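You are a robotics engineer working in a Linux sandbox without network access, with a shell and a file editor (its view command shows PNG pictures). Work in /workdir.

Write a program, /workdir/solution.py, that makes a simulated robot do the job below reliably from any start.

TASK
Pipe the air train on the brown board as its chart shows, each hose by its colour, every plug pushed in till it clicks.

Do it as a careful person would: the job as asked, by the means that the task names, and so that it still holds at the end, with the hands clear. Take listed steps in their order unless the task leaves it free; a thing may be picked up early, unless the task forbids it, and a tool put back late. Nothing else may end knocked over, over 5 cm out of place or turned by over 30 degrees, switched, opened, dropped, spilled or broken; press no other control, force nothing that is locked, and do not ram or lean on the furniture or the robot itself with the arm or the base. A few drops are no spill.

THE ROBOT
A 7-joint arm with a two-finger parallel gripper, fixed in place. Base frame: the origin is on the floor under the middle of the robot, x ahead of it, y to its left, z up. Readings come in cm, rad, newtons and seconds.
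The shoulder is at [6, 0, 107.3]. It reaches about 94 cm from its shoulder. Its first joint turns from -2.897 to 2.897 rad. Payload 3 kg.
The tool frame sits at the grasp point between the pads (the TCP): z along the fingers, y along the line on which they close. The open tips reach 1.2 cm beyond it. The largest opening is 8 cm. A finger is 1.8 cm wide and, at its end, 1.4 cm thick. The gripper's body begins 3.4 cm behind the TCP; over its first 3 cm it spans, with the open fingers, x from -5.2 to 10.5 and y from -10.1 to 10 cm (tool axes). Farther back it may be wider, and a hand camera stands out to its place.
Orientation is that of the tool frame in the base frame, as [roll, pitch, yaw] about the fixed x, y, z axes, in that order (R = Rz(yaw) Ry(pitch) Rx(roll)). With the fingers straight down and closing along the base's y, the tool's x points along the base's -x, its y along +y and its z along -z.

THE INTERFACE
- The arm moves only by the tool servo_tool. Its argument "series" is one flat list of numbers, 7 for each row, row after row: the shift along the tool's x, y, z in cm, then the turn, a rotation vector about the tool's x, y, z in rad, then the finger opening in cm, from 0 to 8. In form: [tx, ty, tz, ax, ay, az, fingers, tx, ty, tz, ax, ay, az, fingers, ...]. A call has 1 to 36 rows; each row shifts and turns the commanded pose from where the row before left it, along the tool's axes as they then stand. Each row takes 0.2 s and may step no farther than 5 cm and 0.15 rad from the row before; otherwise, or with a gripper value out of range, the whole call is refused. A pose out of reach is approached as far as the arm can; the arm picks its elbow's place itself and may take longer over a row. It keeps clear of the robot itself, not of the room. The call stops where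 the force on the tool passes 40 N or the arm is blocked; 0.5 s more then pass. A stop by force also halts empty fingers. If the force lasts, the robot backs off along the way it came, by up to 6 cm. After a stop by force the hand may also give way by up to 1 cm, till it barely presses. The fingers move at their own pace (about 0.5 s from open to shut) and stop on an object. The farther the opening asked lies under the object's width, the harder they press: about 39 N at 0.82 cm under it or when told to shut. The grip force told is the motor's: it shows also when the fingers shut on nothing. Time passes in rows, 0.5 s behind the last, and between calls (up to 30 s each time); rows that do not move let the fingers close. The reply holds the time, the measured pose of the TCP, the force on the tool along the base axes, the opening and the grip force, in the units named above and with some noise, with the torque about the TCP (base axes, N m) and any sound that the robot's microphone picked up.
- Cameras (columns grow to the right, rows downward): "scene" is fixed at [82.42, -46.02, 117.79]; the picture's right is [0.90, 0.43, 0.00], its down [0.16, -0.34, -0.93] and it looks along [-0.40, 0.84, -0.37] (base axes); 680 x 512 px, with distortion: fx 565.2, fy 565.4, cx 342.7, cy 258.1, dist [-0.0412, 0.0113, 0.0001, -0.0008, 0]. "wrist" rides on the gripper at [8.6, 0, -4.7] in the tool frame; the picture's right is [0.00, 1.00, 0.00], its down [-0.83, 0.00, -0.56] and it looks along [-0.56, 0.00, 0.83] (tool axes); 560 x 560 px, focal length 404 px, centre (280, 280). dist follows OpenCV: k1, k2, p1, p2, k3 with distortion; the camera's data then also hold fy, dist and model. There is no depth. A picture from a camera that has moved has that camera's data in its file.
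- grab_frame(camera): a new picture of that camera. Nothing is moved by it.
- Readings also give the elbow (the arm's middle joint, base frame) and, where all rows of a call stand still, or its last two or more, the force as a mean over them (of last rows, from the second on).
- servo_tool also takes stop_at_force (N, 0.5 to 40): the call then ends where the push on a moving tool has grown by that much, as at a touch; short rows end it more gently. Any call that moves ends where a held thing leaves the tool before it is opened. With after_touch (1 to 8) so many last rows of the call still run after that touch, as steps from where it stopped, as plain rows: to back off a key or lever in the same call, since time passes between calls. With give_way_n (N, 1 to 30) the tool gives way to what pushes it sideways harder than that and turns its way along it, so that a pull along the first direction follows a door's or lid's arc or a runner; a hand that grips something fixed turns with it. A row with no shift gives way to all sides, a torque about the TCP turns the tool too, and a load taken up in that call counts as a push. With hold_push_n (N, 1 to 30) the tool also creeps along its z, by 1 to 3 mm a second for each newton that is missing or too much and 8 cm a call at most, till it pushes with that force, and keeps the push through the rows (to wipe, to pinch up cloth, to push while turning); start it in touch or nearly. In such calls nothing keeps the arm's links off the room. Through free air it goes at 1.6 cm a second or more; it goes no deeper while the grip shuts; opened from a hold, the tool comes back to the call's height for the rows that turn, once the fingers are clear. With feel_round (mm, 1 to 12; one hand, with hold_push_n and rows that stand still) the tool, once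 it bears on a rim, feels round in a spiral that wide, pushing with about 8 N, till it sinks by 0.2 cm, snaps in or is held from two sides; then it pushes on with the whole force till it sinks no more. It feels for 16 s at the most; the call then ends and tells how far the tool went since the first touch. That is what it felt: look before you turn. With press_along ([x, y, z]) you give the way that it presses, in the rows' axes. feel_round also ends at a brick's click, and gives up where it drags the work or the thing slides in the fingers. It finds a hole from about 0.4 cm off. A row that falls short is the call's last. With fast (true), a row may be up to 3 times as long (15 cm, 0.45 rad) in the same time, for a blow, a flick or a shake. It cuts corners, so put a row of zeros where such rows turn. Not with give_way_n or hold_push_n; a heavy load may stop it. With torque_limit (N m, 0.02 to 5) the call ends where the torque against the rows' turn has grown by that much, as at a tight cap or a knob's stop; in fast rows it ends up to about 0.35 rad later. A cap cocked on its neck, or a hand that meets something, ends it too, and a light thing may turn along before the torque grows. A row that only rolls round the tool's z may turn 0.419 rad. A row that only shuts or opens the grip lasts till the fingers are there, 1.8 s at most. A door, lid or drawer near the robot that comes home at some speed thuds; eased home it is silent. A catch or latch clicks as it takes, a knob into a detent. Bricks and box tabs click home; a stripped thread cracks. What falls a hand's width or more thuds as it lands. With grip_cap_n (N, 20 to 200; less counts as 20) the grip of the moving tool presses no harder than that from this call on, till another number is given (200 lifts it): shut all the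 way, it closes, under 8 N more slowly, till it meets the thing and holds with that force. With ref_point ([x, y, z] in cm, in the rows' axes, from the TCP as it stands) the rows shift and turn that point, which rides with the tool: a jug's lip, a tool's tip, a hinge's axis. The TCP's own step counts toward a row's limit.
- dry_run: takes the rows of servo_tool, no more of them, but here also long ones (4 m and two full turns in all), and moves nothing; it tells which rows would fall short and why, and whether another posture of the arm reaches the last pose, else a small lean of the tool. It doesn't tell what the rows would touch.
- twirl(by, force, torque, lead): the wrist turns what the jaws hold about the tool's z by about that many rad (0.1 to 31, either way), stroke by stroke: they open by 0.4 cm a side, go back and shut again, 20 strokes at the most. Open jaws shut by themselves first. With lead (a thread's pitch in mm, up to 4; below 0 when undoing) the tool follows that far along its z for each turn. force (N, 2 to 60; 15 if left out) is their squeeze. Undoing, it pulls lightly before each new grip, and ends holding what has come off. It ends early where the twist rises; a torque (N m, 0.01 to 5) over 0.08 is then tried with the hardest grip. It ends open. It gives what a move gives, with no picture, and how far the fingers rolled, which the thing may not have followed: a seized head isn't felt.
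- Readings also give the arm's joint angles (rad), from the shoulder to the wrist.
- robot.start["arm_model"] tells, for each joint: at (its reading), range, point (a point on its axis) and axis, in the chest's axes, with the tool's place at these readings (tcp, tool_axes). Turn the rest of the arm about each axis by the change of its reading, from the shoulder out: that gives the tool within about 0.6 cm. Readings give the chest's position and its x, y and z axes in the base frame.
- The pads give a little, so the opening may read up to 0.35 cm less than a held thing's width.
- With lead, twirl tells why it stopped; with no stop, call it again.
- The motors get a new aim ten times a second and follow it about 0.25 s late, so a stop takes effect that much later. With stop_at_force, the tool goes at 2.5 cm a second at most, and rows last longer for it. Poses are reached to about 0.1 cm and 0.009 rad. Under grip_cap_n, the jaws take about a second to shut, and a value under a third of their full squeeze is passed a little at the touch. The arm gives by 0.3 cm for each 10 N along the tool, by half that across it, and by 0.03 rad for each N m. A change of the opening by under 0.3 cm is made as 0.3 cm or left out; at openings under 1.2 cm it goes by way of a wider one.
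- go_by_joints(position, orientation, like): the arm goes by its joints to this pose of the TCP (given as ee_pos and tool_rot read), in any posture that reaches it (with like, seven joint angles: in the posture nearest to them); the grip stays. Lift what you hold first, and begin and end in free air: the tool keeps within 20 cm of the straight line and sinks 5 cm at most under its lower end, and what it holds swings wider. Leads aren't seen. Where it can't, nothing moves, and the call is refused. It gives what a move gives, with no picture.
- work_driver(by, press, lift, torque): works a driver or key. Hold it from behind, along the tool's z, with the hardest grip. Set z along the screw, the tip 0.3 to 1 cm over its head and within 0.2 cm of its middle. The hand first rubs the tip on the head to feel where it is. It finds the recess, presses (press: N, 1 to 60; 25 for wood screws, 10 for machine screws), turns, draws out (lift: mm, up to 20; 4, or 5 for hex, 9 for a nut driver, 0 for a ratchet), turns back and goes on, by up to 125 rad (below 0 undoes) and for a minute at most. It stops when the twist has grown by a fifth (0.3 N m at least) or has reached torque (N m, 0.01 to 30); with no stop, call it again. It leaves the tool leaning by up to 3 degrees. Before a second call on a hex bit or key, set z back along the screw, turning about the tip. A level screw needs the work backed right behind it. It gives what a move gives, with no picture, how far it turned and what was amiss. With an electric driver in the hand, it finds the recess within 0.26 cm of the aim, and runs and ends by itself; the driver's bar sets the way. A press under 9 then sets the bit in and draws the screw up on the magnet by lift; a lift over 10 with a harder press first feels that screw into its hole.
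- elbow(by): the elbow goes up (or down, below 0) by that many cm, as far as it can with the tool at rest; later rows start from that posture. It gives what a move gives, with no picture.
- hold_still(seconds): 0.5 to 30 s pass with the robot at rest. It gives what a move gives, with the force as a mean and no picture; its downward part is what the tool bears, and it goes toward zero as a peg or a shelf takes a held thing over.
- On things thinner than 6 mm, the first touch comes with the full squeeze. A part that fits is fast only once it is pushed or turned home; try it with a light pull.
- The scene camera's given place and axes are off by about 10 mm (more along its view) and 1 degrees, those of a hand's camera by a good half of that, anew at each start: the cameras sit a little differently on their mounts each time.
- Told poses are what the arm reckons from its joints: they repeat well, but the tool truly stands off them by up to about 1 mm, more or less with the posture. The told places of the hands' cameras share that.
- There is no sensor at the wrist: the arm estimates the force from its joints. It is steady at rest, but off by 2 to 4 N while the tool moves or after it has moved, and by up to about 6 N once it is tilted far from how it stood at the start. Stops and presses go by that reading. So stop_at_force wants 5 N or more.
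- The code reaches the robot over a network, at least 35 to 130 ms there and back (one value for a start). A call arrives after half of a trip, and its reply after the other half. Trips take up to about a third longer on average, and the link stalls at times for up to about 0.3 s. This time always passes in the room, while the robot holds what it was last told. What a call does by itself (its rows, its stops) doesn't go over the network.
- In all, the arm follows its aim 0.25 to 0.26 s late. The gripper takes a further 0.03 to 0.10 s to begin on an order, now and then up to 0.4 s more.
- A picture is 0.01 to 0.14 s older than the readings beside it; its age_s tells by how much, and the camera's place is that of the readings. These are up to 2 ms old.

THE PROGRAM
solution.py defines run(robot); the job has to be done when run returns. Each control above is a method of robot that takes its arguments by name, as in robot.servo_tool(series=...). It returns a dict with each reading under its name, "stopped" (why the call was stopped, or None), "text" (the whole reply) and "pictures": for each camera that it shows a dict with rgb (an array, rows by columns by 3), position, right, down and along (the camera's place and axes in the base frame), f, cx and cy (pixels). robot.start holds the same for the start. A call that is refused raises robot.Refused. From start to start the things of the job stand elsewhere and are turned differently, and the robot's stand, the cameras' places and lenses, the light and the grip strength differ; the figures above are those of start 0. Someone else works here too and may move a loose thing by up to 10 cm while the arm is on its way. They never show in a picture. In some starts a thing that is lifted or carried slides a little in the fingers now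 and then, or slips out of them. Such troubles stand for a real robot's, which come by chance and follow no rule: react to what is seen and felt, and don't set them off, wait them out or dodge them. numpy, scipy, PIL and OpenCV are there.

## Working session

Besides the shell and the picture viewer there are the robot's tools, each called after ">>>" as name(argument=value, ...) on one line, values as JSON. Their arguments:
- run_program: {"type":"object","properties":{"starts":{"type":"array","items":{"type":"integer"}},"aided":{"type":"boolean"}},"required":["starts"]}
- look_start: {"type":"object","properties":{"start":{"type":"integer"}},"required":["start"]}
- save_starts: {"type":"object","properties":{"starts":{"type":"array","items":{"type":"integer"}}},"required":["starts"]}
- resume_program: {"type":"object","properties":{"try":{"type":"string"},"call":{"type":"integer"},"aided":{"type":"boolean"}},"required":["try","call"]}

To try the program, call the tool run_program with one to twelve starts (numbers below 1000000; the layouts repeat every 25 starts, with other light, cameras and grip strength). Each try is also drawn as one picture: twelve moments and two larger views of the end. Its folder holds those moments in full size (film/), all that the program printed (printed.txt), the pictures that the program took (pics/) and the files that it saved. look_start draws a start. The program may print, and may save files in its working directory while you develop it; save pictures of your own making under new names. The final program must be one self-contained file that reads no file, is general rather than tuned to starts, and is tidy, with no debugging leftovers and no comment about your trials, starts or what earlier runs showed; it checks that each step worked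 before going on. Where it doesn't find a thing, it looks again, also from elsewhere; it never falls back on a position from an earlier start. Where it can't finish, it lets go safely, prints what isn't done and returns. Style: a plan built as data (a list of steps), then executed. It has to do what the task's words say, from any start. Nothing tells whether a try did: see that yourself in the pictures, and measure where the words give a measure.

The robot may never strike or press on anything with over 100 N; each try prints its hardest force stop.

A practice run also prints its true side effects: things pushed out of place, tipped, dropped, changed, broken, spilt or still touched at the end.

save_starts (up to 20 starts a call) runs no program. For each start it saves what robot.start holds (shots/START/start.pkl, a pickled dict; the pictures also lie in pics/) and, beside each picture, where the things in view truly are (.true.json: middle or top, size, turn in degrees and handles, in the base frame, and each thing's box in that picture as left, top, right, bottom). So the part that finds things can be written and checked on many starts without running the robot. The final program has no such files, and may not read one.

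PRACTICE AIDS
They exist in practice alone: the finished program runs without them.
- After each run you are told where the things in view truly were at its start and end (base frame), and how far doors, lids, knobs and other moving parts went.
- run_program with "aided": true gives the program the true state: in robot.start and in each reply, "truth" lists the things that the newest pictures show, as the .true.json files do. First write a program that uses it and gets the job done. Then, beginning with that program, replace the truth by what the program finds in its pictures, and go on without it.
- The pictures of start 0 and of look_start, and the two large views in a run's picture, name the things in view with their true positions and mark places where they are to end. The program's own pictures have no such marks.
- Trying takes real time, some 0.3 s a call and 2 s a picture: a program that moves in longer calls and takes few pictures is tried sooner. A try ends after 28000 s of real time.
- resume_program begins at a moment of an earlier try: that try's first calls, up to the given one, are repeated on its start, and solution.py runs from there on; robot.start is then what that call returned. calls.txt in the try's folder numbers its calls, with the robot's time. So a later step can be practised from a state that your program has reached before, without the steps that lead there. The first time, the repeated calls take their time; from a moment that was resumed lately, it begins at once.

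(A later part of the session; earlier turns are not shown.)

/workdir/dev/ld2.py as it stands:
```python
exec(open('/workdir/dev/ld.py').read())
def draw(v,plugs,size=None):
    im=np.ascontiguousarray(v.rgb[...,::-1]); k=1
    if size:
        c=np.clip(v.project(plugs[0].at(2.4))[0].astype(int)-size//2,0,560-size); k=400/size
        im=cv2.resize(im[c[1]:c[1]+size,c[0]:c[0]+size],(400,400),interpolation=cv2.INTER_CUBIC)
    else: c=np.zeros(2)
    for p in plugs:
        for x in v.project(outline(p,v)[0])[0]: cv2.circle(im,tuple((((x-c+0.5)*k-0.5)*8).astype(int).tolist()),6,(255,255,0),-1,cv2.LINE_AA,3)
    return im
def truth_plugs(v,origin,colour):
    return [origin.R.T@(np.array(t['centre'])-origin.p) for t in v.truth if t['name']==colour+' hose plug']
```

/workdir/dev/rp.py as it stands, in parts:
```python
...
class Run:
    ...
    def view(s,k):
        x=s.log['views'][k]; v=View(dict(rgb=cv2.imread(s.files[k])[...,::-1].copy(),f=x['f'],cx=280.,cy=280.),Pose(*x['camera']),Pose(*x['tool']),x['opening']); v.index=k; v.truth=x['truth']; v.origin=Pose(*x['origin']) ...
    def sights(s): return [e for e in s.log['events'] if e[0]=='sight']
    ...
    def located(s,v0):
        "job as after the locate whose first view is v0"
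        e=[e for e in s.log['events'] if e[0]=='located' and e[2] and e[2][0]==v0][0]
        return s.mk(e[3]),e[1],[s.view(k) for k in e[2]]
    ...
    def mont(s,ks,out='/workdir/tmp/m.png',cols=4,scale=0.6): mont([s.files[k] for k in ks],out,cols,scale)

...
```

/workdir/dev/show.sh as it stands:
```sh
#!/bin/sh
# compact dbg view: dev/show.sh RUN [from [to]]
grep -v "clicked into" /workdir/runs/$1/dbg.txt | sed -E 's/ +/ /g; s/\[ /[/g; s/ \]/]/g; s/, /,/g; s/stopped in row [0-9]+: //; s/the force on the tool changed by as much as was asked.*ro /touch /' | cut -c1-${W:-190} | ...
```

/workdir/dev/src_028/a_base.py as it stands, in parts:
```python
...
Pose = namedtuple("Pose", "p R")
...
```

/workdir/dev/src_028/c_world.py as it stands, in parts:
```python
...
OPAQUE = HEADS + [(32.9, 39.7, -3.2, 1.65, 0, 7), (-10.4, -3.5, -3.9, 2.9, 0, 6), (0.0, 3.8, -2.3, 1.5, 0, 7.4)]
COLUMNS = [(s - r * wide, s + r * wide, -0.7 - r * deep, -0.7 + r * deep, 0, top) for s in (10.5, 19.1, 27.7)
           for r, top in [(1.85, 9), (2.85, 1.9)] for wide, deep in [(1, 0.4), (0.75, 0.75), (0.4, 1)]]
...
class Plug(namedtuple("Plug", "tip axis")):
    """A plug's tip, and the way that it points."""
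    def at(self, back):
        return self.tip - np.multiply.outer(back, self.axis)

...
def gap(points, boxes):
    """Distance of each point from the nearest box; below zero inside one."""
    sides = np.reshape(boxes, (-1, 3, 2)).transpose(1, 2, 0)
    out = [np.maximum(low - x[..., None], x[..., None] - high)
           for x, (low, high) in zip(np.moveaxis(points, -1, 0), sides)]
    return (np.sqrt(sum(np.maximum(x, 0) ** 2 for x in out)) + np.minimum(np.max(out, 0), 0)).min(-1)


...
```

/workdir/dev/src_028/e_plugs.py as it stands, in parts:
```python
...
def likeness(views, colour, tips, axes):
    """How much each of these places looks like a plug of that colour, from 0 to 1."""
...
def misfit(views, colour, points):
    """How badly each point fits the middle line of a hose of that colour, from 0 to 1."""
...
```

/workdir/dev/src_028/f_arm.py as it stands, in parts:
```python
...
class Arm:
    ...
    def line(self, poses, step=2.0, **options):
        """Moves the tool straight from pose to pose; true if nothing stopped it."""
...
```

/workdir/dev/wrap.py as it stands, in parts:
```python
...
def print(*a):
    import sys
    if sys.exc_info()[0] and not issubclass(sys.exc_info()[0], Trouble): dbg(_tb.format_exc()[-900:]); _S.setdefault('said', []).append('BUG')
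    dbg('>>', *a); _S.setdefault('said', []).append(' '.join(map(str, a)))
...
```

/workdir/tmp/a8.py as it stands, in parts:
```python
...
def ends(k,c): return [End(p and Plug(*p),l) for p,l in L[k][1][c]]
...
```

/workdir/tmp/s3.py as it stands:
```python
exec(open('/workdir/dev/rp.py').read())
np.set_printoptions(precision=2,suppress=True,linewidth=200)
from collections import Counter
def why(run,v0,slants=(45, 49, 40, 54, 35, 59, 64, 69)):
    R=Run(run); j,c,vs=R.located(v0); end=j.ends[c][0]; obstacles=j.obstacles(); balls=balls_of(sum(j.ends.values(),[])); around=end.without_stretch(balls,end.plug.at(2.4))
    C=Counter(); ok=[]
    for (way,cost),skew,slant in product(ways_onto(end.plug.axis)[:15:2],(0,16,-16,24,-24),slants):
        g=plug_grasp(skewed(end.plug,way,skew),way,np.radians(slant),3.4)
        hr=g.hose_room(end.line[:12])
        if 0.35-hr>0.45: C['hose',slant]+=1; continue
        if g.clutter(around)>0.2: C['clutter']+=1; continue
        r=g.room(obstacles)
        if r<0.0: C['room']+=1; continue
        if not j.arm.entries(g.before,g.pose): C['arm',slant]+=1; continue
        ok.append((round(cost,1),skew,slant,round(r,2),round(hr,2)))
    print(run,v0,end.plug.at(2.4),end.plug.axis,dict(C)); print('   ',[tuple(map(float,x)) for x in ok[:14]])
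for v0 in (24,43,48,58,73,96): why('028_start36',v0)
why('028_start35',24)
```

```bash
cd /workdir && sed -i 's/j,c,vs=R.located(v0);/j,c,vs=R.located(v0); j.ends["black"]=[];/' tmp/s3.py && python tmp/s3.py; cat tmp/ed.py
```

```text
028_start36 24 [30.51 -3.46  6.96] [-0.17  0.11 -0.98] {'room': 235, ('hose', 54): 16, ('hose', 59): 16, ('hose', 64): 18, ('hose', 69): 20, ('hose', 49): 7, 'clutter': 3}
    [(0.0, 24.0, 59.0, 0.0, 0.56), (0.0, 24.0, 64.0, 0.01, 0.4), (0.0, 24.0, 69.0, 0.03, 0.1), (0.0, -24.0, 64.0, 0.01, 0.45), (0.0, -24.0, 69.0, 0.06, 0.11)]
028_start36 43 [26.92 -3.88  8.49] [ 0.17  0.18 -0.97] {('arm', 45): 5, ('arm', 49): 5, ('arm', 40): 6, ('hose', 54): 13, ('arm', 35): 6, ('hose', 59): 18, ('hose', 64): 22, ('hose', 69): 24, 'room': 182, ('arm', 54): 2}
    [(0.0, 16.0, 45.0, 0.13, 0.75), (0.0, 16.0, 49.0, 0.13, 0.36), (0.0, 16.0, 40.0, 0.14, 1.3), (0.0, 16.0, 54.0, 0.2, 0.11), (0.0, 16.0, 35.0, 0.16, 1.87), (0.0, 16.0, 59.0, 0.28, -0.06), (0.0, 24.0, 45.0, 0.16, 1.44), (0.0, 24.0, 49.0, 0.21, 1.2), (0.0, 24.0, 40.0, 0.14, 1.81), (0.0, 24.0, 54.0, 0.32, 0.95), (0.0, 24.0, 35.0, 0.12, 2.18), (0.0, 24.0, 59.0, 0.45, 0.61), (0.0, 24.0, 64.0, 0.48, 0.27), (0.0, 24.0, 69.0, 0.53, -0.08)]
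028_start36 48 [28.63 -3.93  8.52] [-0.02  0.31 -0.95] {('hose', 54): 14, ('hose', 59): 17, ('hose', 64): 19, ('hose', 69): 21, ('arm', 45): 6, ('arm', 49): 6, ('arm', 40): 5, ('arm', 35): 2, ('arm', 54): 3, ('arm', 59): 3, 'room': 161, ('arm', 64): 2}
    [(0.0, 0.0, 45.0, 0.45, 0.46), (0.0, 0.0, 49.0, 0.44, -0.01), (0.0, 0.0, 40.0, 0.48, 1.06), (0.0, 0.0, 35.0, 0.37, 1.65), (0.0, 16.0, 45.0, 0.29, 0.8), (0.0, 16.0, 49.0, 0.31, 0.52), (0.0, 16.0, 40.0, 0.28, 1.29), (0.0, 16.0, 54.0, 0.36, 0.32), (0.0, 16.0, 35.0, 0.14, 1.82), (0.0, 16.0, 59.0, 0.46, 0.18), (0.0, 16.0, 64.0, 0.57, 0.06), (0.0, 16.0, 69.0, 0.63, -0.06), (0.0, 24.0, 45.0, 0.31, 1.55), (0.0, 24.0, 49.0, 0.38, 1.28)]
028_start36 58 [28.73 -3.81  8.56] [-0.02  0.31 -0.95] {('hose', 54): 14, ('hose', 59): 17, ('hose', 64): 19, ('hose', 69): 22, ('arm', 45): 6, ('arm', 49): 6, ('arm', 40): 5, ('arm', 35): 2, ('arm', 54): 3, ('arm', 59): 3, 'room': 168, ('arm', 64): 2}
    [(0.0, 0.0, 45.0, 0.33, 0.52), (0.0, 0.0, 49.0, 0.32, 0.04), (0.0, 0.0, 40.0, 0.36, 1.12), (0.0, 0.0, 35.0, 0.34, 1.71), (0.0, 16.0, 45.0, 0.17, 0.83), (0.0, 16.0, 49.0, 0.18, 0.54), (0.0, 16.0, 40.0, 0.17, 1.33), (0.0, 16.0, 54.0, 0.26, 0.34), (0.0, 16.0, 35.0, 0.12, 1.87), (0.0, 16.0, 59.0, 0.38, 0.16), (0.0, 16.0, 64.0, 0.48, 0.02), (0.0, 16.0, 69.0, 0.51, -0.08), (0.0, 24.0, 45.0, 0.22, 1.63), (0.0, 24.0, 49.0, 0.31, 1.41)]
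028_start36 73 [29.83 -4.01  8.72] [-0.09  0.27 -0.96] {('hose', 49): 5, ('hose', 54): 15, ('hose', 59): 16, ('hose', 64): 17, ('hose', 69): 19, ('arm', 45): 5, ('arm', 40): 5, ('arm', 35): 3, ('arm', 49): 3, ('arm', 54): 3, ('arm', 59): 3, 'room': 140}
    [(0.0, 0.0, 45.0, 0.49, 0.25), (0.0, 0.0, 40.0, 0.52, 0.85), (0.0, 0.0, 35.0, 0.55, 1.45), (0.0, 16.0, 45.0, 0.27, 0.8), (0.0, 16.0, 49.0, 0.26, 0.6), (0.0, 16.0, 40.0, 0.29, 1.2), (0.0, 16.0, 54.0, 0.26, 0.41), (0.0, 16.0, 35.0, 0.32, 1.7), (0.0, 16.0, 59.0, 0.29, 0.25), (0.0, 16.0, 64.0, 0.33, 0.12), (0.0, 16.0, 69.0, 0.38, -0.1), (0.0, 24.0, 45.0, 0.28, 1.53), (0.0, 24.0, 49.0, 0.32, 1.26), (0.0, 24.0, 40.0, 0.23, 1.86)]
028_start36 96 [32.15 -4.06  3.87] [ 0.15  0.21 -0.97] {'room': 221, ('hose', 49): 4, ('hose', 54): 14, ('hose', 59): 17, ('hose', 64): 20, ('hose', 69): 23, ('arm', 59): 1, ('arm', 64): 2, 'clutter': 2}
    [(0.0, 16.0, 54.0, 0.32, 0.29), (0.0, 16.0, 59.0, 0.34, 0.14), (0.0, 16.0, 64.0, 0.37, 0.02), (0.0, 16.0, 69.0, 0.29, -0.09), (0.0, 24.0, 54.0, 0.24, 1.0), (0.0, 24.0, 59.0, 0.26, 0.66), (0.0, 24.0, 64.0, 0.29, 0.32), (0.0, 24.0, 69.0, 0.33, -0.03), (0.0, -24.0, 64.0, 0.32, 0.21), (0.3, 16.0, 54.0, 0.03, 0.28), (0.3, 16.0, 59.0, 0.05, 0.12), (0.3, 16.0, 64.0, 0.09, 0.0), (0.3, 24.0, 64.0, 0.03, 0.33), (0.3, 24.0, 69.0, 0.08, -0.01)]
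028_start35 24 [30.09 -3.02  5.42] [-0.17  0.14 -0.98] {'room': 184, ('hose', 49): 14, ('hose', 54): 16, 'clutter': 43, ('hose', 59): 16, ('hose', 64): 19, ('hose', 69): 25}
    [(0.0, 24.0, 54.0, 0.01, 0.62), (0.0, 24.0, 59.0, 0.06, 0.48), (0.0, 24.0, 64.0, 0.05, 0.36)]
def sub(f,a,b):
    f='/workdir/dev/src/'+f+'.py' if '/' not in f else f
    s=open(f).read(); assert s.count(a)==1,(f,a,s.count(a)); open(f,'w').write(s.replace(a,b))
def cut(f,a,b,new):
    f='/workdir/dev/src/'+f+'.py' if '/' not in f else f
    s=open(f).read(); i=s.index(a); j=s.index(b,i) if b else len(s); open(f,'w').write(s[:i]+new+s[j:])
```

```bash
cd /workdir && cat > tmp/s4.py <<'E'
exec(open('/workdir/dev/rp.py').read())
import sys
np.set_printoptions(precision=1,suppress=True,linewidth=200)
tot=0
for d in sorted(glob.glob('/workdir/runs/'+sys.argv[1]+'_*')):
    R=Run(d); prev={}
    for e in R.sights():
        c=e[1]; es=e[4]['ends'][c]; o=Pose(*e[4]['origin'])
        key=[l[0].tolist() for p,l in es if len(l)]
        if prev.get(c)==key: continue
        prev[c]=key
        tr=[o.R.T@(np.array(t['centre'])-o.p) for k in e[2] for t in (R.log['views'][k]['truth'] or []) if t['name']==c+' hose plug']
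        for p,l in es:
            tot+=1
            if p:
                m=Plug(*p).at(2.4); err=min([np.linalg.norm(m-x) for x in tr],default=99)
                if err>1.0:
                    vs=[R.view(k) for k in e[2]]
                    print(d[-11:],c,e[2][0],len(e[2]),'plug',m,'err %.1f'%err,'len',len(l),'like %.2f'%likeness(vs,c,*p)[0],'gap %.1f'%gap(m,OPAQUE+COLUMNS),'fit',(misfit(vs,c,l)<0.3).sum())
            elif len(l)>1: 
                vs=[R.view(k) for k in e[2]]
                print(d[-11:],c,e[2][0],len(e[2]),'line',len(l),l[0],l[-1],'fit',(misfit(vs,c,l)<0.3).sum())
print(tot)
E
time python tmp/s4.py '02[678]'
```

```text
/026_start4 blue 55 3 line 57 [17.3 -5.8  0.5] [12.4  4.6  5.3] fit 48
/026_start4 blue 58 3 line 54 [21.1 15.9  5.2] [8.8 7.6 0.3] fit 45
/026_start4 blue 61 3 line 48 [24.9  6.3  3.4] [9.2 3.4 1.5] fit 37
/026_start4 blue 69 3 line 75 [15.9  5.1 14.1] [12.3  3.8  6.7] fit 53
/026_start4 blue 80 3 line 55 [17.5 11.5  9.8] [7.5 8.9 0.2] fit 49
/026_start4 blue 83 3 line 53 [20.7  7.6  8.1] [9.3 5.6 0.3] fit 42
027_start32 blue 85 3 line 75 [-8.8 12.8 16.6] [-5.4  6.7 24.4] fit 50
027_start32 blue 88 3 plug [-3.6  4.3  2.9] err 1.2 len 38 like 0.69 gap 1.4 fit 38
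027_start32 blue 104 3 plug [18.6  1.2 15.3] err 4.9 len 20 like 0.69 gap 6.1 fit 19
027_start32 blue 107 3 line 45 [-26.9  10.9   0.3] [ 5.2 -1.3 21.1] fit 44
027_start32 blue 110 3 line 72 [ 1.4 -8.9 41.3] [ 1.6  0.6 20.6] fit 51
027_start32 blue 126 3 line 52 [-6.4 10.5  8.3] [0.7 6.1 0.3] fit 41
027_start32 blue 129 3 line 51 [-4.4  5.5  7. ] [2.3 4.7 0.9] fit 46
027_start32 blue 145 3 plug [18.2  1.3 15.8] err 3.9 len 34 like 0.72 gap 6.3 fit 34
027_start32 blue 148 3 line 55 [-32.1  11.3   0.5] [ 7.5 -1.6 24.8] fit 54
027_start32 blue 151 3 line 56 [21.6  8.3  0.3] [ 4.9 10.7 25.3] fit 39
027_start32 blue 162 3 plug [18.6  1.3 15.3] err 4.5 len 20 like 0.75 gap 6.2 fit 20
027_start32 blue 165 3 line 47 [-28.2  11.    0.3] [ 5.3 -1.5 21.4] fit 47
027_start32 blue 168 3 line 37 [ 1.  -8.2 40.8] [0.5 0.5 9.8] fit 31
027_start32 blue 173 3 plug [-0.1  1.8  9.9] err 1.9 len 18 like 0.71 gap 0.3 fit 18
027_start32 blue 184 3 plug [17.8 -0.4 17.2] err 1.4 len 25 like 0.83 gap 7.2 fit 23
027_start32 blue 187 3 line 69 [-30.1  11.9   0.2] [11.8 -9.4 36.5] fit 50
027_start32 blue 190 3 line 53 [  3.1 -11.9  41.2] [6.  6.3 0.2] fit 40
027_start32 blue 201 3 plug [18.  -0.3 16.7] err 1.8 len 24 like 0.85 gap 6.8 fit 22
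027_start32 blue 204 3 line 64 [-29.9  11.4   0.3] [10.  -9.  35.7] fit 60
027_start32 blue 207 3 line 53 [  3.3 -11.4  41.3] [6.3 6.3 0.3] fit 43
027_start32 blue 218 3 plug [17.6 -0.6 16.4] err 1.6 len 24 like 0.79 gap 6.3 fit 22
027_start32 blue 221 3 line 35 [10.2 -5.8 29.7] [-2.7  4.2  4.9] fit 30
027_start32 blue 224 3 line 49 [14.9  0.5 20.2] [-0.7  4.9  2.2] fit 46
028_start35 yellow 56 3 line 55 [29.1 10.5  0.4] [29.5  8.4  6.1] fit 53
028_start35 yellow 59 3 line 50 [29.4  8.4  6.2] [29.3  3.8  2. ] fit 49
028_start36 black 17 3 plug [17.1  1.4  2.2] err 48.2 len 37 like 0.69 gap 0.3 fit 35
028_start36 black 36 3 plug [32.6  1.1  2.4] err 63.4 len 38 like 0.70 gap 0.3 fit 21
028_start36 black 139 3 plug [22.2 -0.3  2.7] err 52.9 len 16 like 0.73 gap 0.9 fit 11
028_start36 black 142 3 plug [24.4 -0.2  2.1] err 55.1 len 31 like 0.71 gap 0.5 fit 20
028_start36 black 145 3 plug [22.4 -0.3  2.7] err 53.1 len 15 like 0.69 gap 0.9 fit 10
028_start36 black 148 3 line 75 [  4.7 -17.   34.7] [ 6.3 -9.  24.4] fit 58
028_start36 black 151 3 plug [-8.9 -3.4  6.1] err 22.5 len 38 like 0.69 gap 0.1 fit 20
028_start37 blue 49 3 plug [ 19.5 -20.7   0.9] err 14.8 len 38 like 0.15 gap 17.1 fit 0
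028_start37 blue 49 3 plug [ 22.5 -15.    1.1] err 8.9 len 38 like 0.15 gap 11.7 fit 0
028_start39 blue 72 3 line 44 [ 50.6 -16.5 -26.7] [ 45.5 -13.2   0.3] fit 42
880
real	0m8.171s
user	0m7.966s
sys	0m0.212s
```

```bash
cd /workdir && W=220 dev/show.sh 028_start29 | sed -n 4,22p; sed -n 85,108p runs/028_start29/calls.txt | cut -c1-170
```

```text
[94 #71 v20] pick [4.12 -15.87 0.78] way [0.02 0.11 -0.99] skew -8 slant 45 3.4 room 0.7 hose 0.80 FOAM IN -40 [4.62 0. -5.69] 1s
[122 #88 v22] refused [1.89 -0.12 -1.1 2.62 2.48 -0.01 -2.43] [2.39 0.3 -1.51 2.58 2.67 -0. -2.19]
[129 #92 v22] other posture [0.75 0.01 0.05 2.55 2.38 -0.16 -2.] [0.09 0.01 0.7 2.54 2.42 -0.16 -2.06]
[131 #93 v22] other posture [0.58 0. 0.21 2.55 2.39 -0.15 -1.99] [0.09 0. 0.71 2.57 2.29 -0.15 -1.87]
[132 #94 v22] other posture [1.56 0.07 -0.75 2.51 2.36 -0.21 -1.83] [0.97 0.04 -0.1 2.6 1.96 -0.23 -1.39]
[138 #95 v22] refused [1.48 0.09 -0.6 2.57 2.01 -0.25 -1.35] [2.15 0.49 -1.21 2.54 2.31 -0.16 -1.34]
[139 #96 v22] >> pipe the red hose: the arm finds no clear way to its next pose
[141 #97 v22] refused [2.03 0.07 -1.03 2.7 1.67 -0.25 -1.1] [1.65 -0.19 -0.74 2.72 2.08 0. -2.16]
[142 #98 v22] refused [1.85 -0.05 -0.87 2.69 1.83 -0.21 -1.49] [1.72 -0.29 -0.78 2.84 1.67 0.31 -2.37]
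[142 #98 v22] refused [1.85 -0.05 -0.87 2.69 1.83 -0.21 -1.49] [1.63 -0.23 -0.72 2.76 2.08 0.09 -2.33]
[151 #105 v22] ! servo_tool [] touch [-0.1,-0.8,0.7] w 1.38
[168 #118 v25] located red [22,23,24] (([4.3,-16.0,0.8],[0.95,-0.29,-0.05]),38,[3.6,-5.1]) (([6.0,-14.6,0.7],[0.88,-0.48,-0.03]),38,[-6.3,-6.3]) err [0.2,0.1]
[168 #118 v25] MOVE arc 19 [-13.27 -9.34 0.32] z [0. 0. -1.] by [4.27 -5.69 0.78] turn 15 top 30 4s
[214 #147 v29] located red [26,27,28] (([7.9,-8.7,0.9],[0.73,0.68,-0.02]),38,[1.8,-4.0]) err [0.2] truth [[7.9,-8.8,0.7],[-2.3,-18.4,-20.5]]
[214 #147 v29] MOVE arc 14 [-4.33 -19.8 0.32] z [0. 0. -1.] by [-4.67 4.77 0.78] turn 43 top 30 3s
[234 #158 v30] ! go_by_joints [] the force on the tool passed its limit at 44 N (the readings are from after the stop); the commanded pose is n [1.3,0.6,-1.8] w 0.47
[235 #158 v30] >> pipe the red hose: a move ended early (the force on the tool passed its limit at 44 N (the readings are from after the stop); the commanded pose is now the measured one)
[256 #174 v33] located red [30,31,32] (([-0.2,-7.6,0.9],[0.34,0.94,-0.09]),38,[-3.9,-6.8]) (([-6.8,-7.5,0.9],[-0.56,0.83,-0.01]),38,[3.3,-4.0]) err [0.1,0.2]
[256 #174 v33] pick [-0.15 -7.62 0.89] way [-0.03 -0.08 -1.] skew 0 slant 45 3.4 room 0.7 hose 0.72 FOAM IN 50 [-3.91 0. -6.82] 1s
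85 116.4 s go_by_joints
86 118.5 s go_by_joints
87 120.2 s go_by_joints
88 121.7 s go_by_joints
89 125.9 s servo_tool
90 127.4 s go_by_joints
91 129.1 s go_by_joints
92 130.9 s go_by_joints
93 132.5 s go_by_joints
94 135.8 s go_by_joints
95 137.6 s go_by_joints
96 139.0 s servo_tool
97 140.8 s go_by_joints
98 142.1 s go_by_joints
99 143.5 s go_by_joints
100 144.9 s go_by_joints
101 146.3 s go_by_joints
102 148.0 s go_by_joints
103 150.0 s go_by_joints
104 151.2 s go_by_joints
105 153.6 s servo_tool
106 154.4 s servo_tool
107 156.2 s servo_tool
108 157.5 s servo_tool
```

```bash
cd /workdir && cat > tmp/s1.py <<'E'
exec(open('/workdir/dev/rp.py').read())
np.set_printoptions(precision=1,suppress=True,linewidth=200)
R=Run('028_start29')
j,c,vs=R.located(26); print(j.ends[c][0].line[::3].T)
R.mont([22,23,26,27,29,30],cols=3,scale=0.7)
for run,v0 in (('028_start35',40),('028_start39',72)):
    try:
        j,c,vs=Run(run).located(v0); print(j.ends[c][0].line[::3].T)
    except Exception as e: print(e)
E
python tmp/s1.py; W=200 dev/show.sh 028_start39 | grep -v refused | grep -v '^ ' | grep -A14 "located blue" | head -24
```

```text
[[  6.    3.7   1.4  -0.8  -2.9  -5.   -6.8  -7.3  -6.4  -5.1  -4.1  -3.1  -2.3]
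 [-10.4 -12.3 -14.2 -16.2 -18.4 -20.5 -22.4 -22.9 -21.9 -20.8 -19.7 -19.2 -18.9]
 [  0.8   0.7   0.6   0.5   0.4   0.3  -1.1  -3.9  -6.5  -9.  -11.6 -14.4 -17.2]]
[[ 32.8  34.4  36.   37.4  38.7  40.1  41.2  41.6  40.9  39.8  39.   38.3  37.8]
 [-12.1 -14.6 -17.1 -19.6 -22.1 -24.5 -26.5 -27.1 -25.9 -23.8 -22.2 -21.1 -21.1]
 [  1.5   1.8   1.6   0.7  -0.2  -1.3  -3.2  -6.1  -8.7 -10.6 -12.9 -15.7 -18.6]]
list index out of range
[532 #391 v71] located blue [68,69,70] (([45.7,-8.5,0.9],[-1.0,-0.05,-0.08]),38,[-3.7,-5.6]) (([45.7,-11.2,0.9],[-0.82,-0.54,0.19]),38,[4.2,-4.0]) err [0.1,0.1]
[532 #391 v71] MOVE arc 18 [63.65 -3.47 0.32] z [0. 0. -1.] by [-4.65 -11.56 0.78] turn 153 top 30 5s
[590 #430 v78] located blue [75,76,77] (([41.5,-10.4,0.8],[-0.79,0.61,0.04]),38,[-3.5,-4.0]) err [0.1] truth [[52.0,-17.6,-21.4],[41.6,-10.3,0.8]]
[590 #430 v78] pick [41.48 -10.36 0.81] way [-0.03 0.03 -1.] skew 0 slant 45 3.4 room 0.9 hose 0.20 DRYER OUT 50 [-3.48 0. -4.] 2s
[634 #459 v82] into DRYER OUT depths [0.47 1.04 1.45] off [0.02 0.03]
[658 #476 v85] located blue [82,83,84] (([7.8,-5.2,7.7],[0.22,-0.41,-0.88]),38,np.False_) err [0.2]
[658 #476 v85] pick [7.8 -5.16 7.65] way [0.1 0.91 -0.4] skew 0 slant 40 3.4 room 1.1 hose 0.73 FLOW IN 0 0s
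[693 #502 v89] into FLOW IN depths [0.51 1.44] off [0.02 0.1]
[711 #516 v92] located black [89,90,91] (([-22.3,-13.4,0.8],[0.11,-0.99,0.03]),38,[8.5,-6.3]) err [0.1]
[711 #516 v92] pick [-22.32 -13.41 0.79] way [0. -0.03 -1.] skew 0 slant 45 3.4 room 1.0 hose 0.42 DRYER IN 0 0s
[748 #543 v96] into DRYER IN depths [0.46 1.41] off [0.02 0.12]
[840 #611 v111] >> all nine plugs are in
```

View /workdir/tmp/m.png

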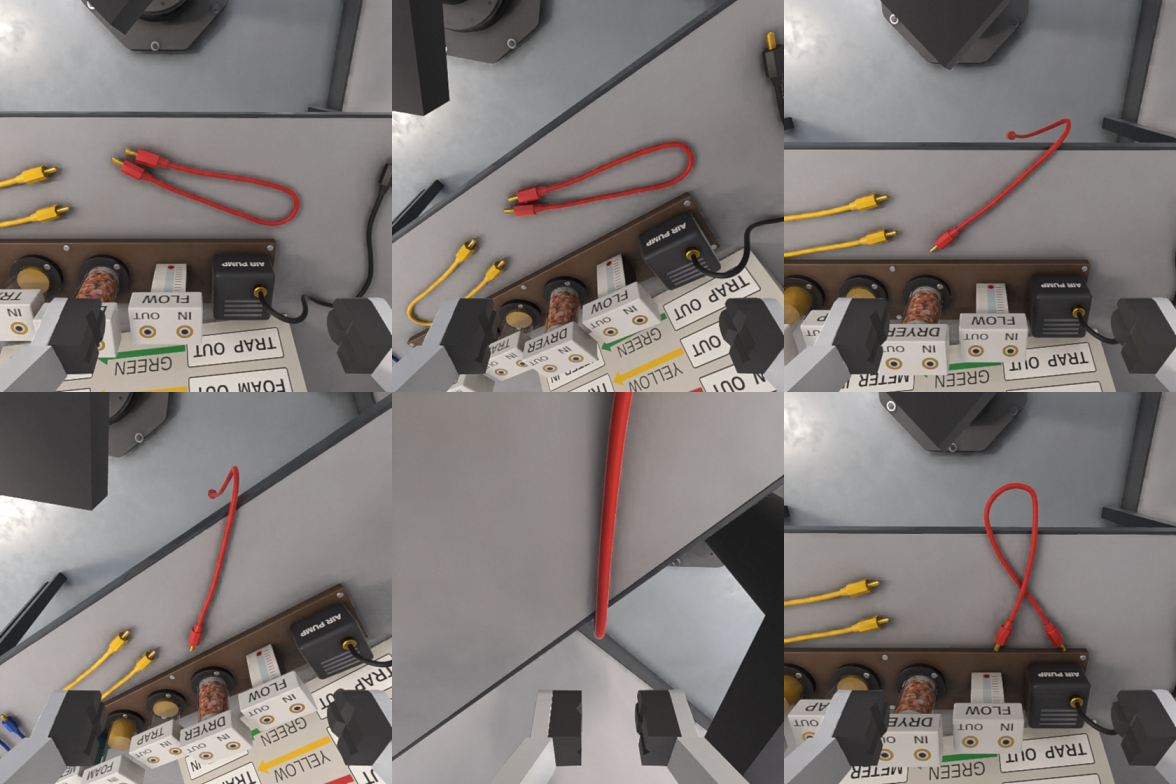

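```bash
cd /workdir && for d in runs/02[678]_*; do r=$(basename $d); W=400 dev/show.sh $r | grep "MOVE\|located\|pick " | awk -v r=$r '/located/{ if(m){print "      ->", $0; m=0; n=1} l=$0} /MOVE/{ if(n){print "      (again)"}; n=0; print r; print "     ",l; print "     ",$0; m=1} /pick /{n=0}' ; done | sed -E 's/\[[0-9]+ #[0-9]+ v[0-9]+\] //; s/located //; s/err \[[^]]*\]//; s/,38,\[[^]]*\]\)/)/g; s/\(\(/(/g; s/\)\)/)/g' | cut -c1-170
```

```text
026_start0
      blue [64,65,66] ([52.0,-1.5,0.8],[-0.26,-0.97,-0.03]) ([43.6,3.2,0.8],[-0.56,-0.83,-0.01]) 
      MOVE arc -2 [52.11 -1.21 0.85] z [0.01 0.03 -1.] by [1.73 -11.39 0.] turn 6 top 5 2s
      -> blue [68,69,70] ([53.4,-12.7,0.8],[-0.41,-0.91,0.0]) ([43.3,1.4,0.9],[-0.98,-0.19,-0.06])  truth [[53.4,-12.7,0.6],[43.1,1.6,0.6]]
026_start14
      green [45,46,47] ([59.4,5.5,0.7],[0.64,-0.77,0.01]) ([53.4,2.2,0.8],[0.55,-0.83,-0.07]) 
      MOVE arc -2 [59.22 5.74 0.7] z [0.01 -0.01 -1.] by [5.4 -16.03 0.] turn -12 top 5 2s
      -> green [49,50,51] ([64.4,-10.5,0.8],[0.09,-1.0,0.0]) ([51.3,-5.9,0.8],[-0.47,-0.88,-0.03]) 
026_start2
      blue [59,60,61] ([49.2,-3.3,0.7],[-0.38,-0.93,0.01]) ([45.1,-0.8,0.7],[-0.36,-0.93,0.01]) 
      MOVE arc 3 [51.25 1.82 0.32] z [0.03 0.42 -0.91] by [-2.31 -12.83 0.] turn 0 top 6 4s
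      -> blue [63,64,65] ([45.7,-15.4,0.7],[0.02,-1.0,-0.01]) ([48.6,-16.5,0.7],[-0.08,-1.0,-0.0]) 
026_start3
      blue [59,60,61] ([45.5,-2.8,0.9],[0.29,-0.96,-0.03]) ([50.3,-2.2,0.8],[0.29,-0.96,-0.02]) 
      MOVE arc -2 [50.19 -1.9 0.84] z [-0.13 0.42 -0.9] by [7.37 -9.81 0.] turn 6 top 6 2s
      -> blue [63,64,65] ([57.7,-12.1,0.7],[0.36,-0.93,0.02]) ([45.6,-12.5,0.8],[-0.17,-0.99,-0.0]) 
026_start8
      green [45,46,47] ([55.9,-12.7,0.8],[0.54,-0.84,0.0]) ([58.2,-12.4,0.8],[0.37,-0.93,0.01]) 
      MOVE arc 2 [56.61 -8.46 0.32] z [0. 0. -1.] by [3.91 0.36 -0.] turn 12 top 5 1s
      -> green [49,50,51] ([62.9,-11.5,0.8],[0.54,-0.84,0.02]) ([56.2,-13.9,0.8],[0.37,-0.93,0.01]) 
026_start8
      blue [63,64,65] ([37.7,-16.6,0.8],[-0.63,-0.77,0.1]) ([35.1,-16.2,0.7],[-0.51,-0.86,0.09]) 
      MOVE arc 2 [40.59 -13.09 0.32] z [0. 0. -1.] by [17. 5.19 0.] turn 84 top 5 2s
      -> blue [67,68,69] ([60.1,-11.9,0.9],[0.63,-0.77,0.1]) ([40.6,-15.6,0.8],[-0.37,-0.92,0.1]) 
027_start10
      red [30,31,32] ([17.4,-14.7,0.9],[1.0,0.01,-0.02]) ([21.0,-9.0,0.9],[0.99,-0.17,-0.02]) 
      MOVE arc -2 [17.12 -14.72 0.88] z [-0.02 -0. -1.] by [3.22 -0.25 -0.] turn 6 top 5 2s
      -> red [34,35,36] ([20.6,-14.7,0.8],[0.99,0.16,-0.04]) ([22.8,-8.9,0.9],[1.0,0.02,-0.08]) 
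027_start10
      yellow [48,49,50] ([25.2,-10.0,0.9],[-0.87,-0.49,-0.05]) ([27.1,-14.3,0.8],[-0.85,-0.53,-0.03]) 
      MOVE arc 18 [44.4 -7.61 0.32] z [0. 0. -1.] by [-3.25 -19.42 -0.] turn -54 top 5 2s
      -> yellow [52,53,54] ([25.0,-18.9,0.7],[-0.95,0.29,-0.04]) ([31.8,-10.4,1.0],[-0.76,0.63,-0.17]) 
027_start10
      blue [80,81,82] ([47.9,-5.2,0.9],[-0.07,-1.0,-0.01]) ([43.3,-3.9,0.9],[-0.07,-1.0,-0.01]) 
      MOVE arc -2 [47.96 -4.86 0.89] z [0.03 0.43 -0.9] by [7.94 -7.82 0.] turn 18 top 6 5s
      -> blue [84,85,86] ([55.7,-13.0,0.8],[0.1,-0.99,-0.01]) ([41.5,-7.8,0.7],[-0.6,-0.8,0.0]) 
027_start11
      green [50,51,52] ([58.4,1.8,0.8],[-0.07,-1.0,-0.01]) ([53.7,3.0,0.7],[-0.07,-1.0,-0.01]) 
      MOVE arc -2 [53.72 3.25 0.72] z [0.03 0.43 -0.9] by [4.98 -13.38 0.] turn 12 top 6 3s
      -> green [54,55,56] ([58.8,-10.5,0.8],[0.16,-0.99,-0.01]) ([63.1,-10.7,0.8],[0.14,-0.99,-0.0]) 
027_start12
      blue [45,46,47] ([44.5,-4.6,0.9],[0.12,-0.99,0.1]) ([50.4,-1.9,1.3],[0.77,-0.62,0.15]) 
      MOVE arc -2 [50.17 -1.71 1.22] z [-0.22 0.18 -0.96] by [-27.89 -13.39 -0.12] turn 39 top 35 4s
      -> blue [49,50,51] ([23.1,-11.8,1.1],[0.78,-0.47,-0.41])  truth [[23.1,-11.8,1.0],[23.8,-0.2,21.3]]
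027_start30
      blue [59,60,61] ([49.1,-1.5,0.8],[0.34,-0.94,-0.02]) ([44.3,-2.4,0.8],[0.34,-0.94,-0.01]) 
      MOVE arc 39 [48.96 -1.21 0.81] z [-0.15 0.42 -0.9] by [6.79 -13.38 0.] turn 0 top 6 4s
      -> blue [63,64,65] ([55.6,-14.8,0.8],[0.31,-0.95,0.01]) ([44.3,-15.2,0.7],[-0.15,-0.99,0.01]) 
027_start31
      yellow [31,32,33] ([28.5,-9.0,1.0],[-0.96,-0.27,-0.06]) ([29.2,-13.8,1.0],[-0.96,-0.29,-0.05])  truth [[29.1,-13.7,0.7],[28.3,-8.8,0.7]]
      MOVE arc 18 [47.59 -11.89 0.32] z [0. 0. -1.] by [10.58 -7.18 -0.] turn -12 top 5 1s
      -> yellow [35,36,37] ([41.5,-9.6,0.8],[-1.0,0.07,-0.01]) ([39.9,-20.2,0.9],[-0.97,-0.25,-0.03]) 
027_start31
      blue [63,64,65] ([45.4,-7.7,0.9],[0.59,-0.81,0.04]) ([48.9,-6.0,0.9],[0.54,-0.84,0.02]) 
      MOVE arc -2 [45.18 -7.46 0.93] z [0.02 -0.03 -1.] by [7.3 -5.78 0.] turn 12 top 5 2s
      -> blue [67,68,69] ([52.6,-13.5,0.8],[0.76,-0.65,0.04]) ([55.5,-11.4,0.7],[0.7,-0.71,0.02]) 
027_start32
      red [17,18,19] ([3.0,-14.0,0.7],[0.88,-0.47,0.0]) ([6.0,-10.1,0.7],[0.89,-0.46,-0.01]) 
      MOVE arc 20 [-14.34 -8.15 0.32] z [0. 0. -1.] by [6.22 -19.42 -0.] turn 54 top 5 2s
      -> red [21,22,23] ([-0.7,-10.3,0.9],[0.37,0.91,-0.2])  truth [[-0.7,-10.4,0.9],[-6.1,-21.1,-22.7]]
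027_start38
      blue [45,46,47] ([50.8,-1.1,0.9],[-0.12,-0.99,-0.05]) ([44.4,1.1,0.8],[-0.21,-0.98,-0.02]) 
      MOVE arc -2 [50.86 -0.8 0.94] z [0.06 0.47 -0.88] by [-0.69 -13.98 0.] turn 0 top 6 2s
      -> blue [49,50,51] ([43.3,-0.9,1.0],[-0.97,-0.21,-0.08]) ([49.4,-14.2,0.8],[-0.62,-0.79,-0.05])  truth [[49.4,-14.4,0.7],[43.1,-0.9,0.7]]
028_start25
      blue [64,65,66] ([52.8,-2.1,0.8],[-0.2,-0.98,-0.02]) ([44.6,2.1,0.8],[-0.47,-0.88,-0.0]) 
      MOVE arc -2 [52.88 -1.78 0.85] z [0. 0.02 -1.] by [1.49 -11.19 0.] turn 6 top 5 2s
      -> blue [68,69,70] ([54.0,-13.0,0.8],[-0.35,-0.94,-0.01]) ([43.2,-0.2,1.0],[-0.95,-0.3,-0.06]) 
028_start27
      blue [59,60,61] ([49.2,-3.3,0.7],[-0.38,-0.93,0.01]) ([45.2,-0.9,0.7],[-0.36,-0.93,0.01]) 
      MOVE arc -2 [49.31 -3.05 0.72] z [0.03 0.74 -0.67] by [-6.51 -11.99 0.38] turn -68 top 35 5s
      -> blue [63,64,65] ([43.2,-4.1,0.9],[-0.95,0.29,-0.09]) ([42.3,-15.1,0.8],[-0.97,-0.22,-0.04])  truth [[42.2,-15.0,0.6],[43.1,-3.8,0.6]]
028_start28
      blue [59,60,61] ([45.5,-2.8,0.8],[0.29,-0.96,-0.01]) ([50.3,-2.1,0.7],[0.29,-0.96,-0.01]) 
      MOVE arc -2 [50.2 -1.85 0.75] z [-0.13 0.41 -0.9] by [7.53 -9.7 0.] turn 6 top 6 2s
      -> blue [63,64,65] ([57.8,-11.8,0.8],[0.37,-0.93,0.02]) ([45.6,-12.2,0.8],[-0.18,-0.98,-0.01]) 
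028_start29
      red [22,23,24] ([4.3,-16.0,0.8],[0.95,-0.29,-0.05]) ([6.0,-14.6,0.7],[0.88,-0.48,-0.03]) 
      MOVE arc 19 [-13.27 -9.34 0.32] z [0. 0. -1.] by [4.27 -5.69 0.78] turn 15 top 30 4s
      -> red [26,27,28] ([7.9,-8.7,0.9],[0.73,0.68,-0.02])  truth [[7.9,-8.8,0.7],[-2.3,-18.4,-20.5]]
      (again)
028_start29
      red [26,27,28] ([7.9,-8.7,0.9],[0.73,0.68,-0.02])  truth [[7.9,-8.8,0.7],[-2.3,-18.4,-20.5]]
      MOVE arc 14 [-4.33 -19.8 0.32] z [0. 0. -1.] by [-4.67 4.77 0.78] turn 43 top 30 3s
      -> red [30,31,32] ([-0.2,-7.6,0.9],[0.34,0.94,-0.09]) ([-6.8,-7.5,0.9],[-0.56,0.83,-0.01]) 
028_start29
      green [58,59,60] ([65.2,-13.3,1.0],[0.65,-0.75,0.14]) ([63.2,-13.9,0.9],[0.26,-0.97,-0.05]) 
      MOVE arc 8 [58.35 -5.65 0.32] z [-0.28 0.32 -0.91] by [2.54 1.51 -0.] turn 12 top 6 3s
      -> green [62,63,64] ([67.7,-10.5,1.0],[0.49,-0.87,-0.07]) ([69.6,-9.5,1.0],[0.84,-0.52,0.13]) 
      (again)
028_start29
      green [62,63,64] ([67.7,-10.5,1.0],[0.49,-0.87,-0.07]) ([69.6,-9.5,1.0],[0.84,-0.52,0.13]) 
      MOVE arc 11 [58.58 -2.41 0.32] z [-0.35 0.24 -0.91] by [-52.58 -12.62 0.78] turn 125 top 30 5s
      -> green [66,67,68] ([13.7,-3.6,2.1],[0.47,0.88,0.1]) ([19.1,-7.9,0.8],[0.62,0.79,0.0]) 
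028_start33
      green [45,46,47] ([55.9,-12.7,0.8],[0.54,-0.84,0.0]) ([58.2,-12.4,0.8],[0.38,-0.93,-0.0]) 
      MOVE arc 2 [56.51 -8.21 0.32] z [0. 0. -1.] by [3.9 0.41 0.] turn 12 top 5 1s
      -> green [49,50,51] ([56.2,-13.9,0.8],[0.37,-0.93,0.0]) ([62.9,-11.6,0.7],[0.53,-0.85,0.02]) 
028_start33
      blue [63,64,65] ([37.7,-16.7,0.8],[-0.63,-0.77,0.09]) ([35.3,-16.3,0.9],[-0.5,-0.87,0.07]) 
      MOVE arc 2 [40.58 -13.14 0.32] z [0. 0. -1.] by [16.77 5.18 0.] turn 84 top 5 1s
      -> blue [67,68,69] ([60.4,-11.3,0.8],[0.66,-0.75,0.1]) ([40.5,-15.6,0.8],[-0.39,-0.92,0.05]) 
028_start35
      yellow [36,37,38] ([25.2,-9.9,0.8],[-0.85,-0.52,-0.03]) ([26.9,-14.0,0.7],[-0.87,-0.49,-0.0]) 
      MOVE arc 18 [44.32 -7.59 0.32] z [0. 0. -1.] by [-4.67 -19.29 -0.] turn -54 top 5 2s
      -> yellow [40,41,42] ([31.8,-10.2,0.9],[-0.46,0.85,-0.26])  truth [[37.8,-20.8,-22.1],[31.8,-10.3,0.9]]
028_start35
      blue [90,91,92] ([47.9,-5.2,0.8],[-0.07,-1.0,-0.0]) ([43.2,-3.9,0.8],[-0.07,-1.0,0.0]) 
      MOVE arc -2 [47.96 -4.88 0.81] z [0.03 0.42 -0.91] by [7.85 -7.89 0.] turn 18 top 6 5s
      -> blue [94,95,96] ([55.6,-13.1,0.8],[0.07,-1.0,-0.01]) ([41.4,-7.3,0.6],[-0.65,-0.76,-0.02]) 
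028_start36
      green [85,86,87] ([58.4,1.8,0.8],[-0.07,-1.0,-0.01]) ([53.7,2.9,0.8],[-0.08,-1.0,-0.01]) 
      MOVE arc -2 [58.46 2.07 0.84] z [0. 0.01 -1.] by [-2.17 -11.95 0.] turn -6 top 5 1s
      -> green [89,90,91] ([49.7,-5.1,0.8],[-0.52,-0.85,0.02]) ([56.1,-10.0,0.8],[-0.34,-0.94,-0.0]) 
028_start36
      blue [121,122,123] ([47.5,-8.4,0.8],[-0.11,-0.99,-0.01]) ([43.1,-7.0,0.8],[-0.09,-1.0,-0.01]) 
      MOVE arc -2 [47.56 -8.12 0.85] z [0. 0.01 -1.] by [8.62 -4.78 0.] turn 18 top 5 3s
      -> blue [125,126,127] ([56.0,-13.2,0.8],[0.1,-1.0,0.0]) ([42.5,-8.7,0.7],[-0.56,-0.83,0.0]) 
028_start37
      blue [45,46,47] ([44.6,-4.6,1.0],[0.12,-0.99,0.11]) ([50.4,-1.9,1.5],[0.79,-0.61,0.1]) 
      MOVE arc -2 [50.16 -1.75 1.49] z [-0.26 0.2 -0.94] by [-27.91 -13.32 -0.38] turn 38 top 35 4s
      -> blue [55,56,57] ([22.0,-6.0,1.8],[0.67,-0.28,-0.69]),38,np.False_)  truth [[22.0,-6.1,1.8],[28.9,1.0,16.9]]
028_start39
      green [45,46,47] ([59.4,5.5,0.8],[0.65,-0.76,-0.03]) ([53.4,2.1,0.9],[0.55,-0.83,-0.08]) 
      MOVE arc -2 [59.17 5.71 0.82] z [-0.02 0.02 -1.] by [6.64 -16.39 0.] turn -12 top 5 1s
      -> green [49,50,51] ([65.5,-10.9,0.8],[0.12,-0.99,-0.02]) ([51.5,-5.9,0.8],[-0.53,-0.85,-0.07]) 
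028_start39
      blue [68,69,70] ([45.7,-8.5,0.9],[-1.0,-0.05,-0.08]) ([45.7,-11.2,0.9],[-0.82,-0.54,0.19]) 
      MOVE arc 18 [63.65 -3.47 0.32] z [0. 0. -1.] by [-4.65 -11.56 0.78] turn 153 top 30 5s
      -> blue [75,76,77] ([41.5,-10.4,0.8],[-0.79,0.61,0.04])  truth [[52.0,-17.6,-21.4],[41.6,-10.3,0.8]]
028_start56
      yellow [31,32,33] ([29.2,-13.8,0.8],[-0.96,-0.29,-0.03]) ([28.4,-9.0,0.8],[-0.96,-0.27,-0.04]) 
      MOVE arc 18 [47.57 -12.01 0.32] z [0. 0. -1.] by [10.52 -7.27 -0.] turn -12 top 5 1s
      -> yellow [35,36,37] ([41.4,-9.4,0.7],[-1.0,0.06,-0.02]) ([39.7,-19.9,0.8],[-0.97,-0.23,-0.05]) 
028_start56
      blue [71,72,73] ([48.9,-6.0,0.9],[0.54,-0.84,0.01]) ([45.6,-7.7,0.9],[0.62,-0.79,0.03]) 
      MOVE arc -2 [45.37 -7.43 0.87] z [0.02 -0.02 -1.] by [7.39 -5.68 0.] turn 12 top 5 2s
      -> blue [75,76,77] ([53.0,-13.3,0.8],[0.77,-0.64,0.07]) ([55.1,-11.7,0.7],[0.66,-0.75,0.04]) 
      (again)
028_start56
      blue [75,76,77] ([53.0,-13.3,0.8],[0.77,-0.64,0.07]) ([55.1,-11.7,0.7],[0.66,-0.75,0.04]) 
      MOVE arc 2 [49.8 -10.61 0.32] z [0. 0. -1.] by [-3. -0.36 0.78] turn -132 top 35 8s
      -> blue [79,80,81] ([43.6,-8.3,0.8],[-0.96,0.29,0.0]) ([43.0,-10.0,0.7],[-0.88,0.48,-0.01]) 
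      (again)
028_start56
      blue [79,80,81] ([43.6,-8.3,0.8],[-0.96,0.29,0.0]) ([43.0,-10.0,0.7],[-0.88,0.48,-0.01]) 
      MOVE arc 2 [46.88 -11.93 0.32] z [0. 0. -1.] by [-1.57 -3.63 0.] turn 12 top 5 1s
      -> blue [83,84,85] ([41.1,-14.9,0.7],[-0.97,0.24,0.0]) ([42.1,-8.0,0.7],[-0.92,0.39,0.04]) 
028_start57
      red [17,18,19] ([6.0,-10.1,0.7],[0.89,-0.46,-0.01]) ([3.0,-14.0,0.7],[0.88,-0.47,-0.01]) 
      MOVE arc 19 [-14.16 -7.54 0.32] z [0. 0. -1.] by [5.55 -19.5 -0.] turn 54 top 5 2s
      -> red [21,22,23] ([7.9,-20.0,1.0],[0.96,0.26,0.08]) ([4.2,-11.5,1.0],[0.81,0.56,-0.17]) 
028_start57
      blue [49,50,51] ([49.7,-3.6,0.9],[-0.29,-0.96,-0.04]) ([45.7,-1.4,0.8],[-0.26,-0.96,-0.07]) 
      MOVE arc -2 [49.76 -3.27 0.87] z [-0.02 0.45 -0.89] by [-0.37 -12.15 0.] turn 6 top 6 3s
      -> blue [53,54,55] ([49.4,-15.8,0.8],[0.16,-0.99,0.0]) ([43.3,-15.8,0.8],[0.05,-1.0,0.0]) 
```

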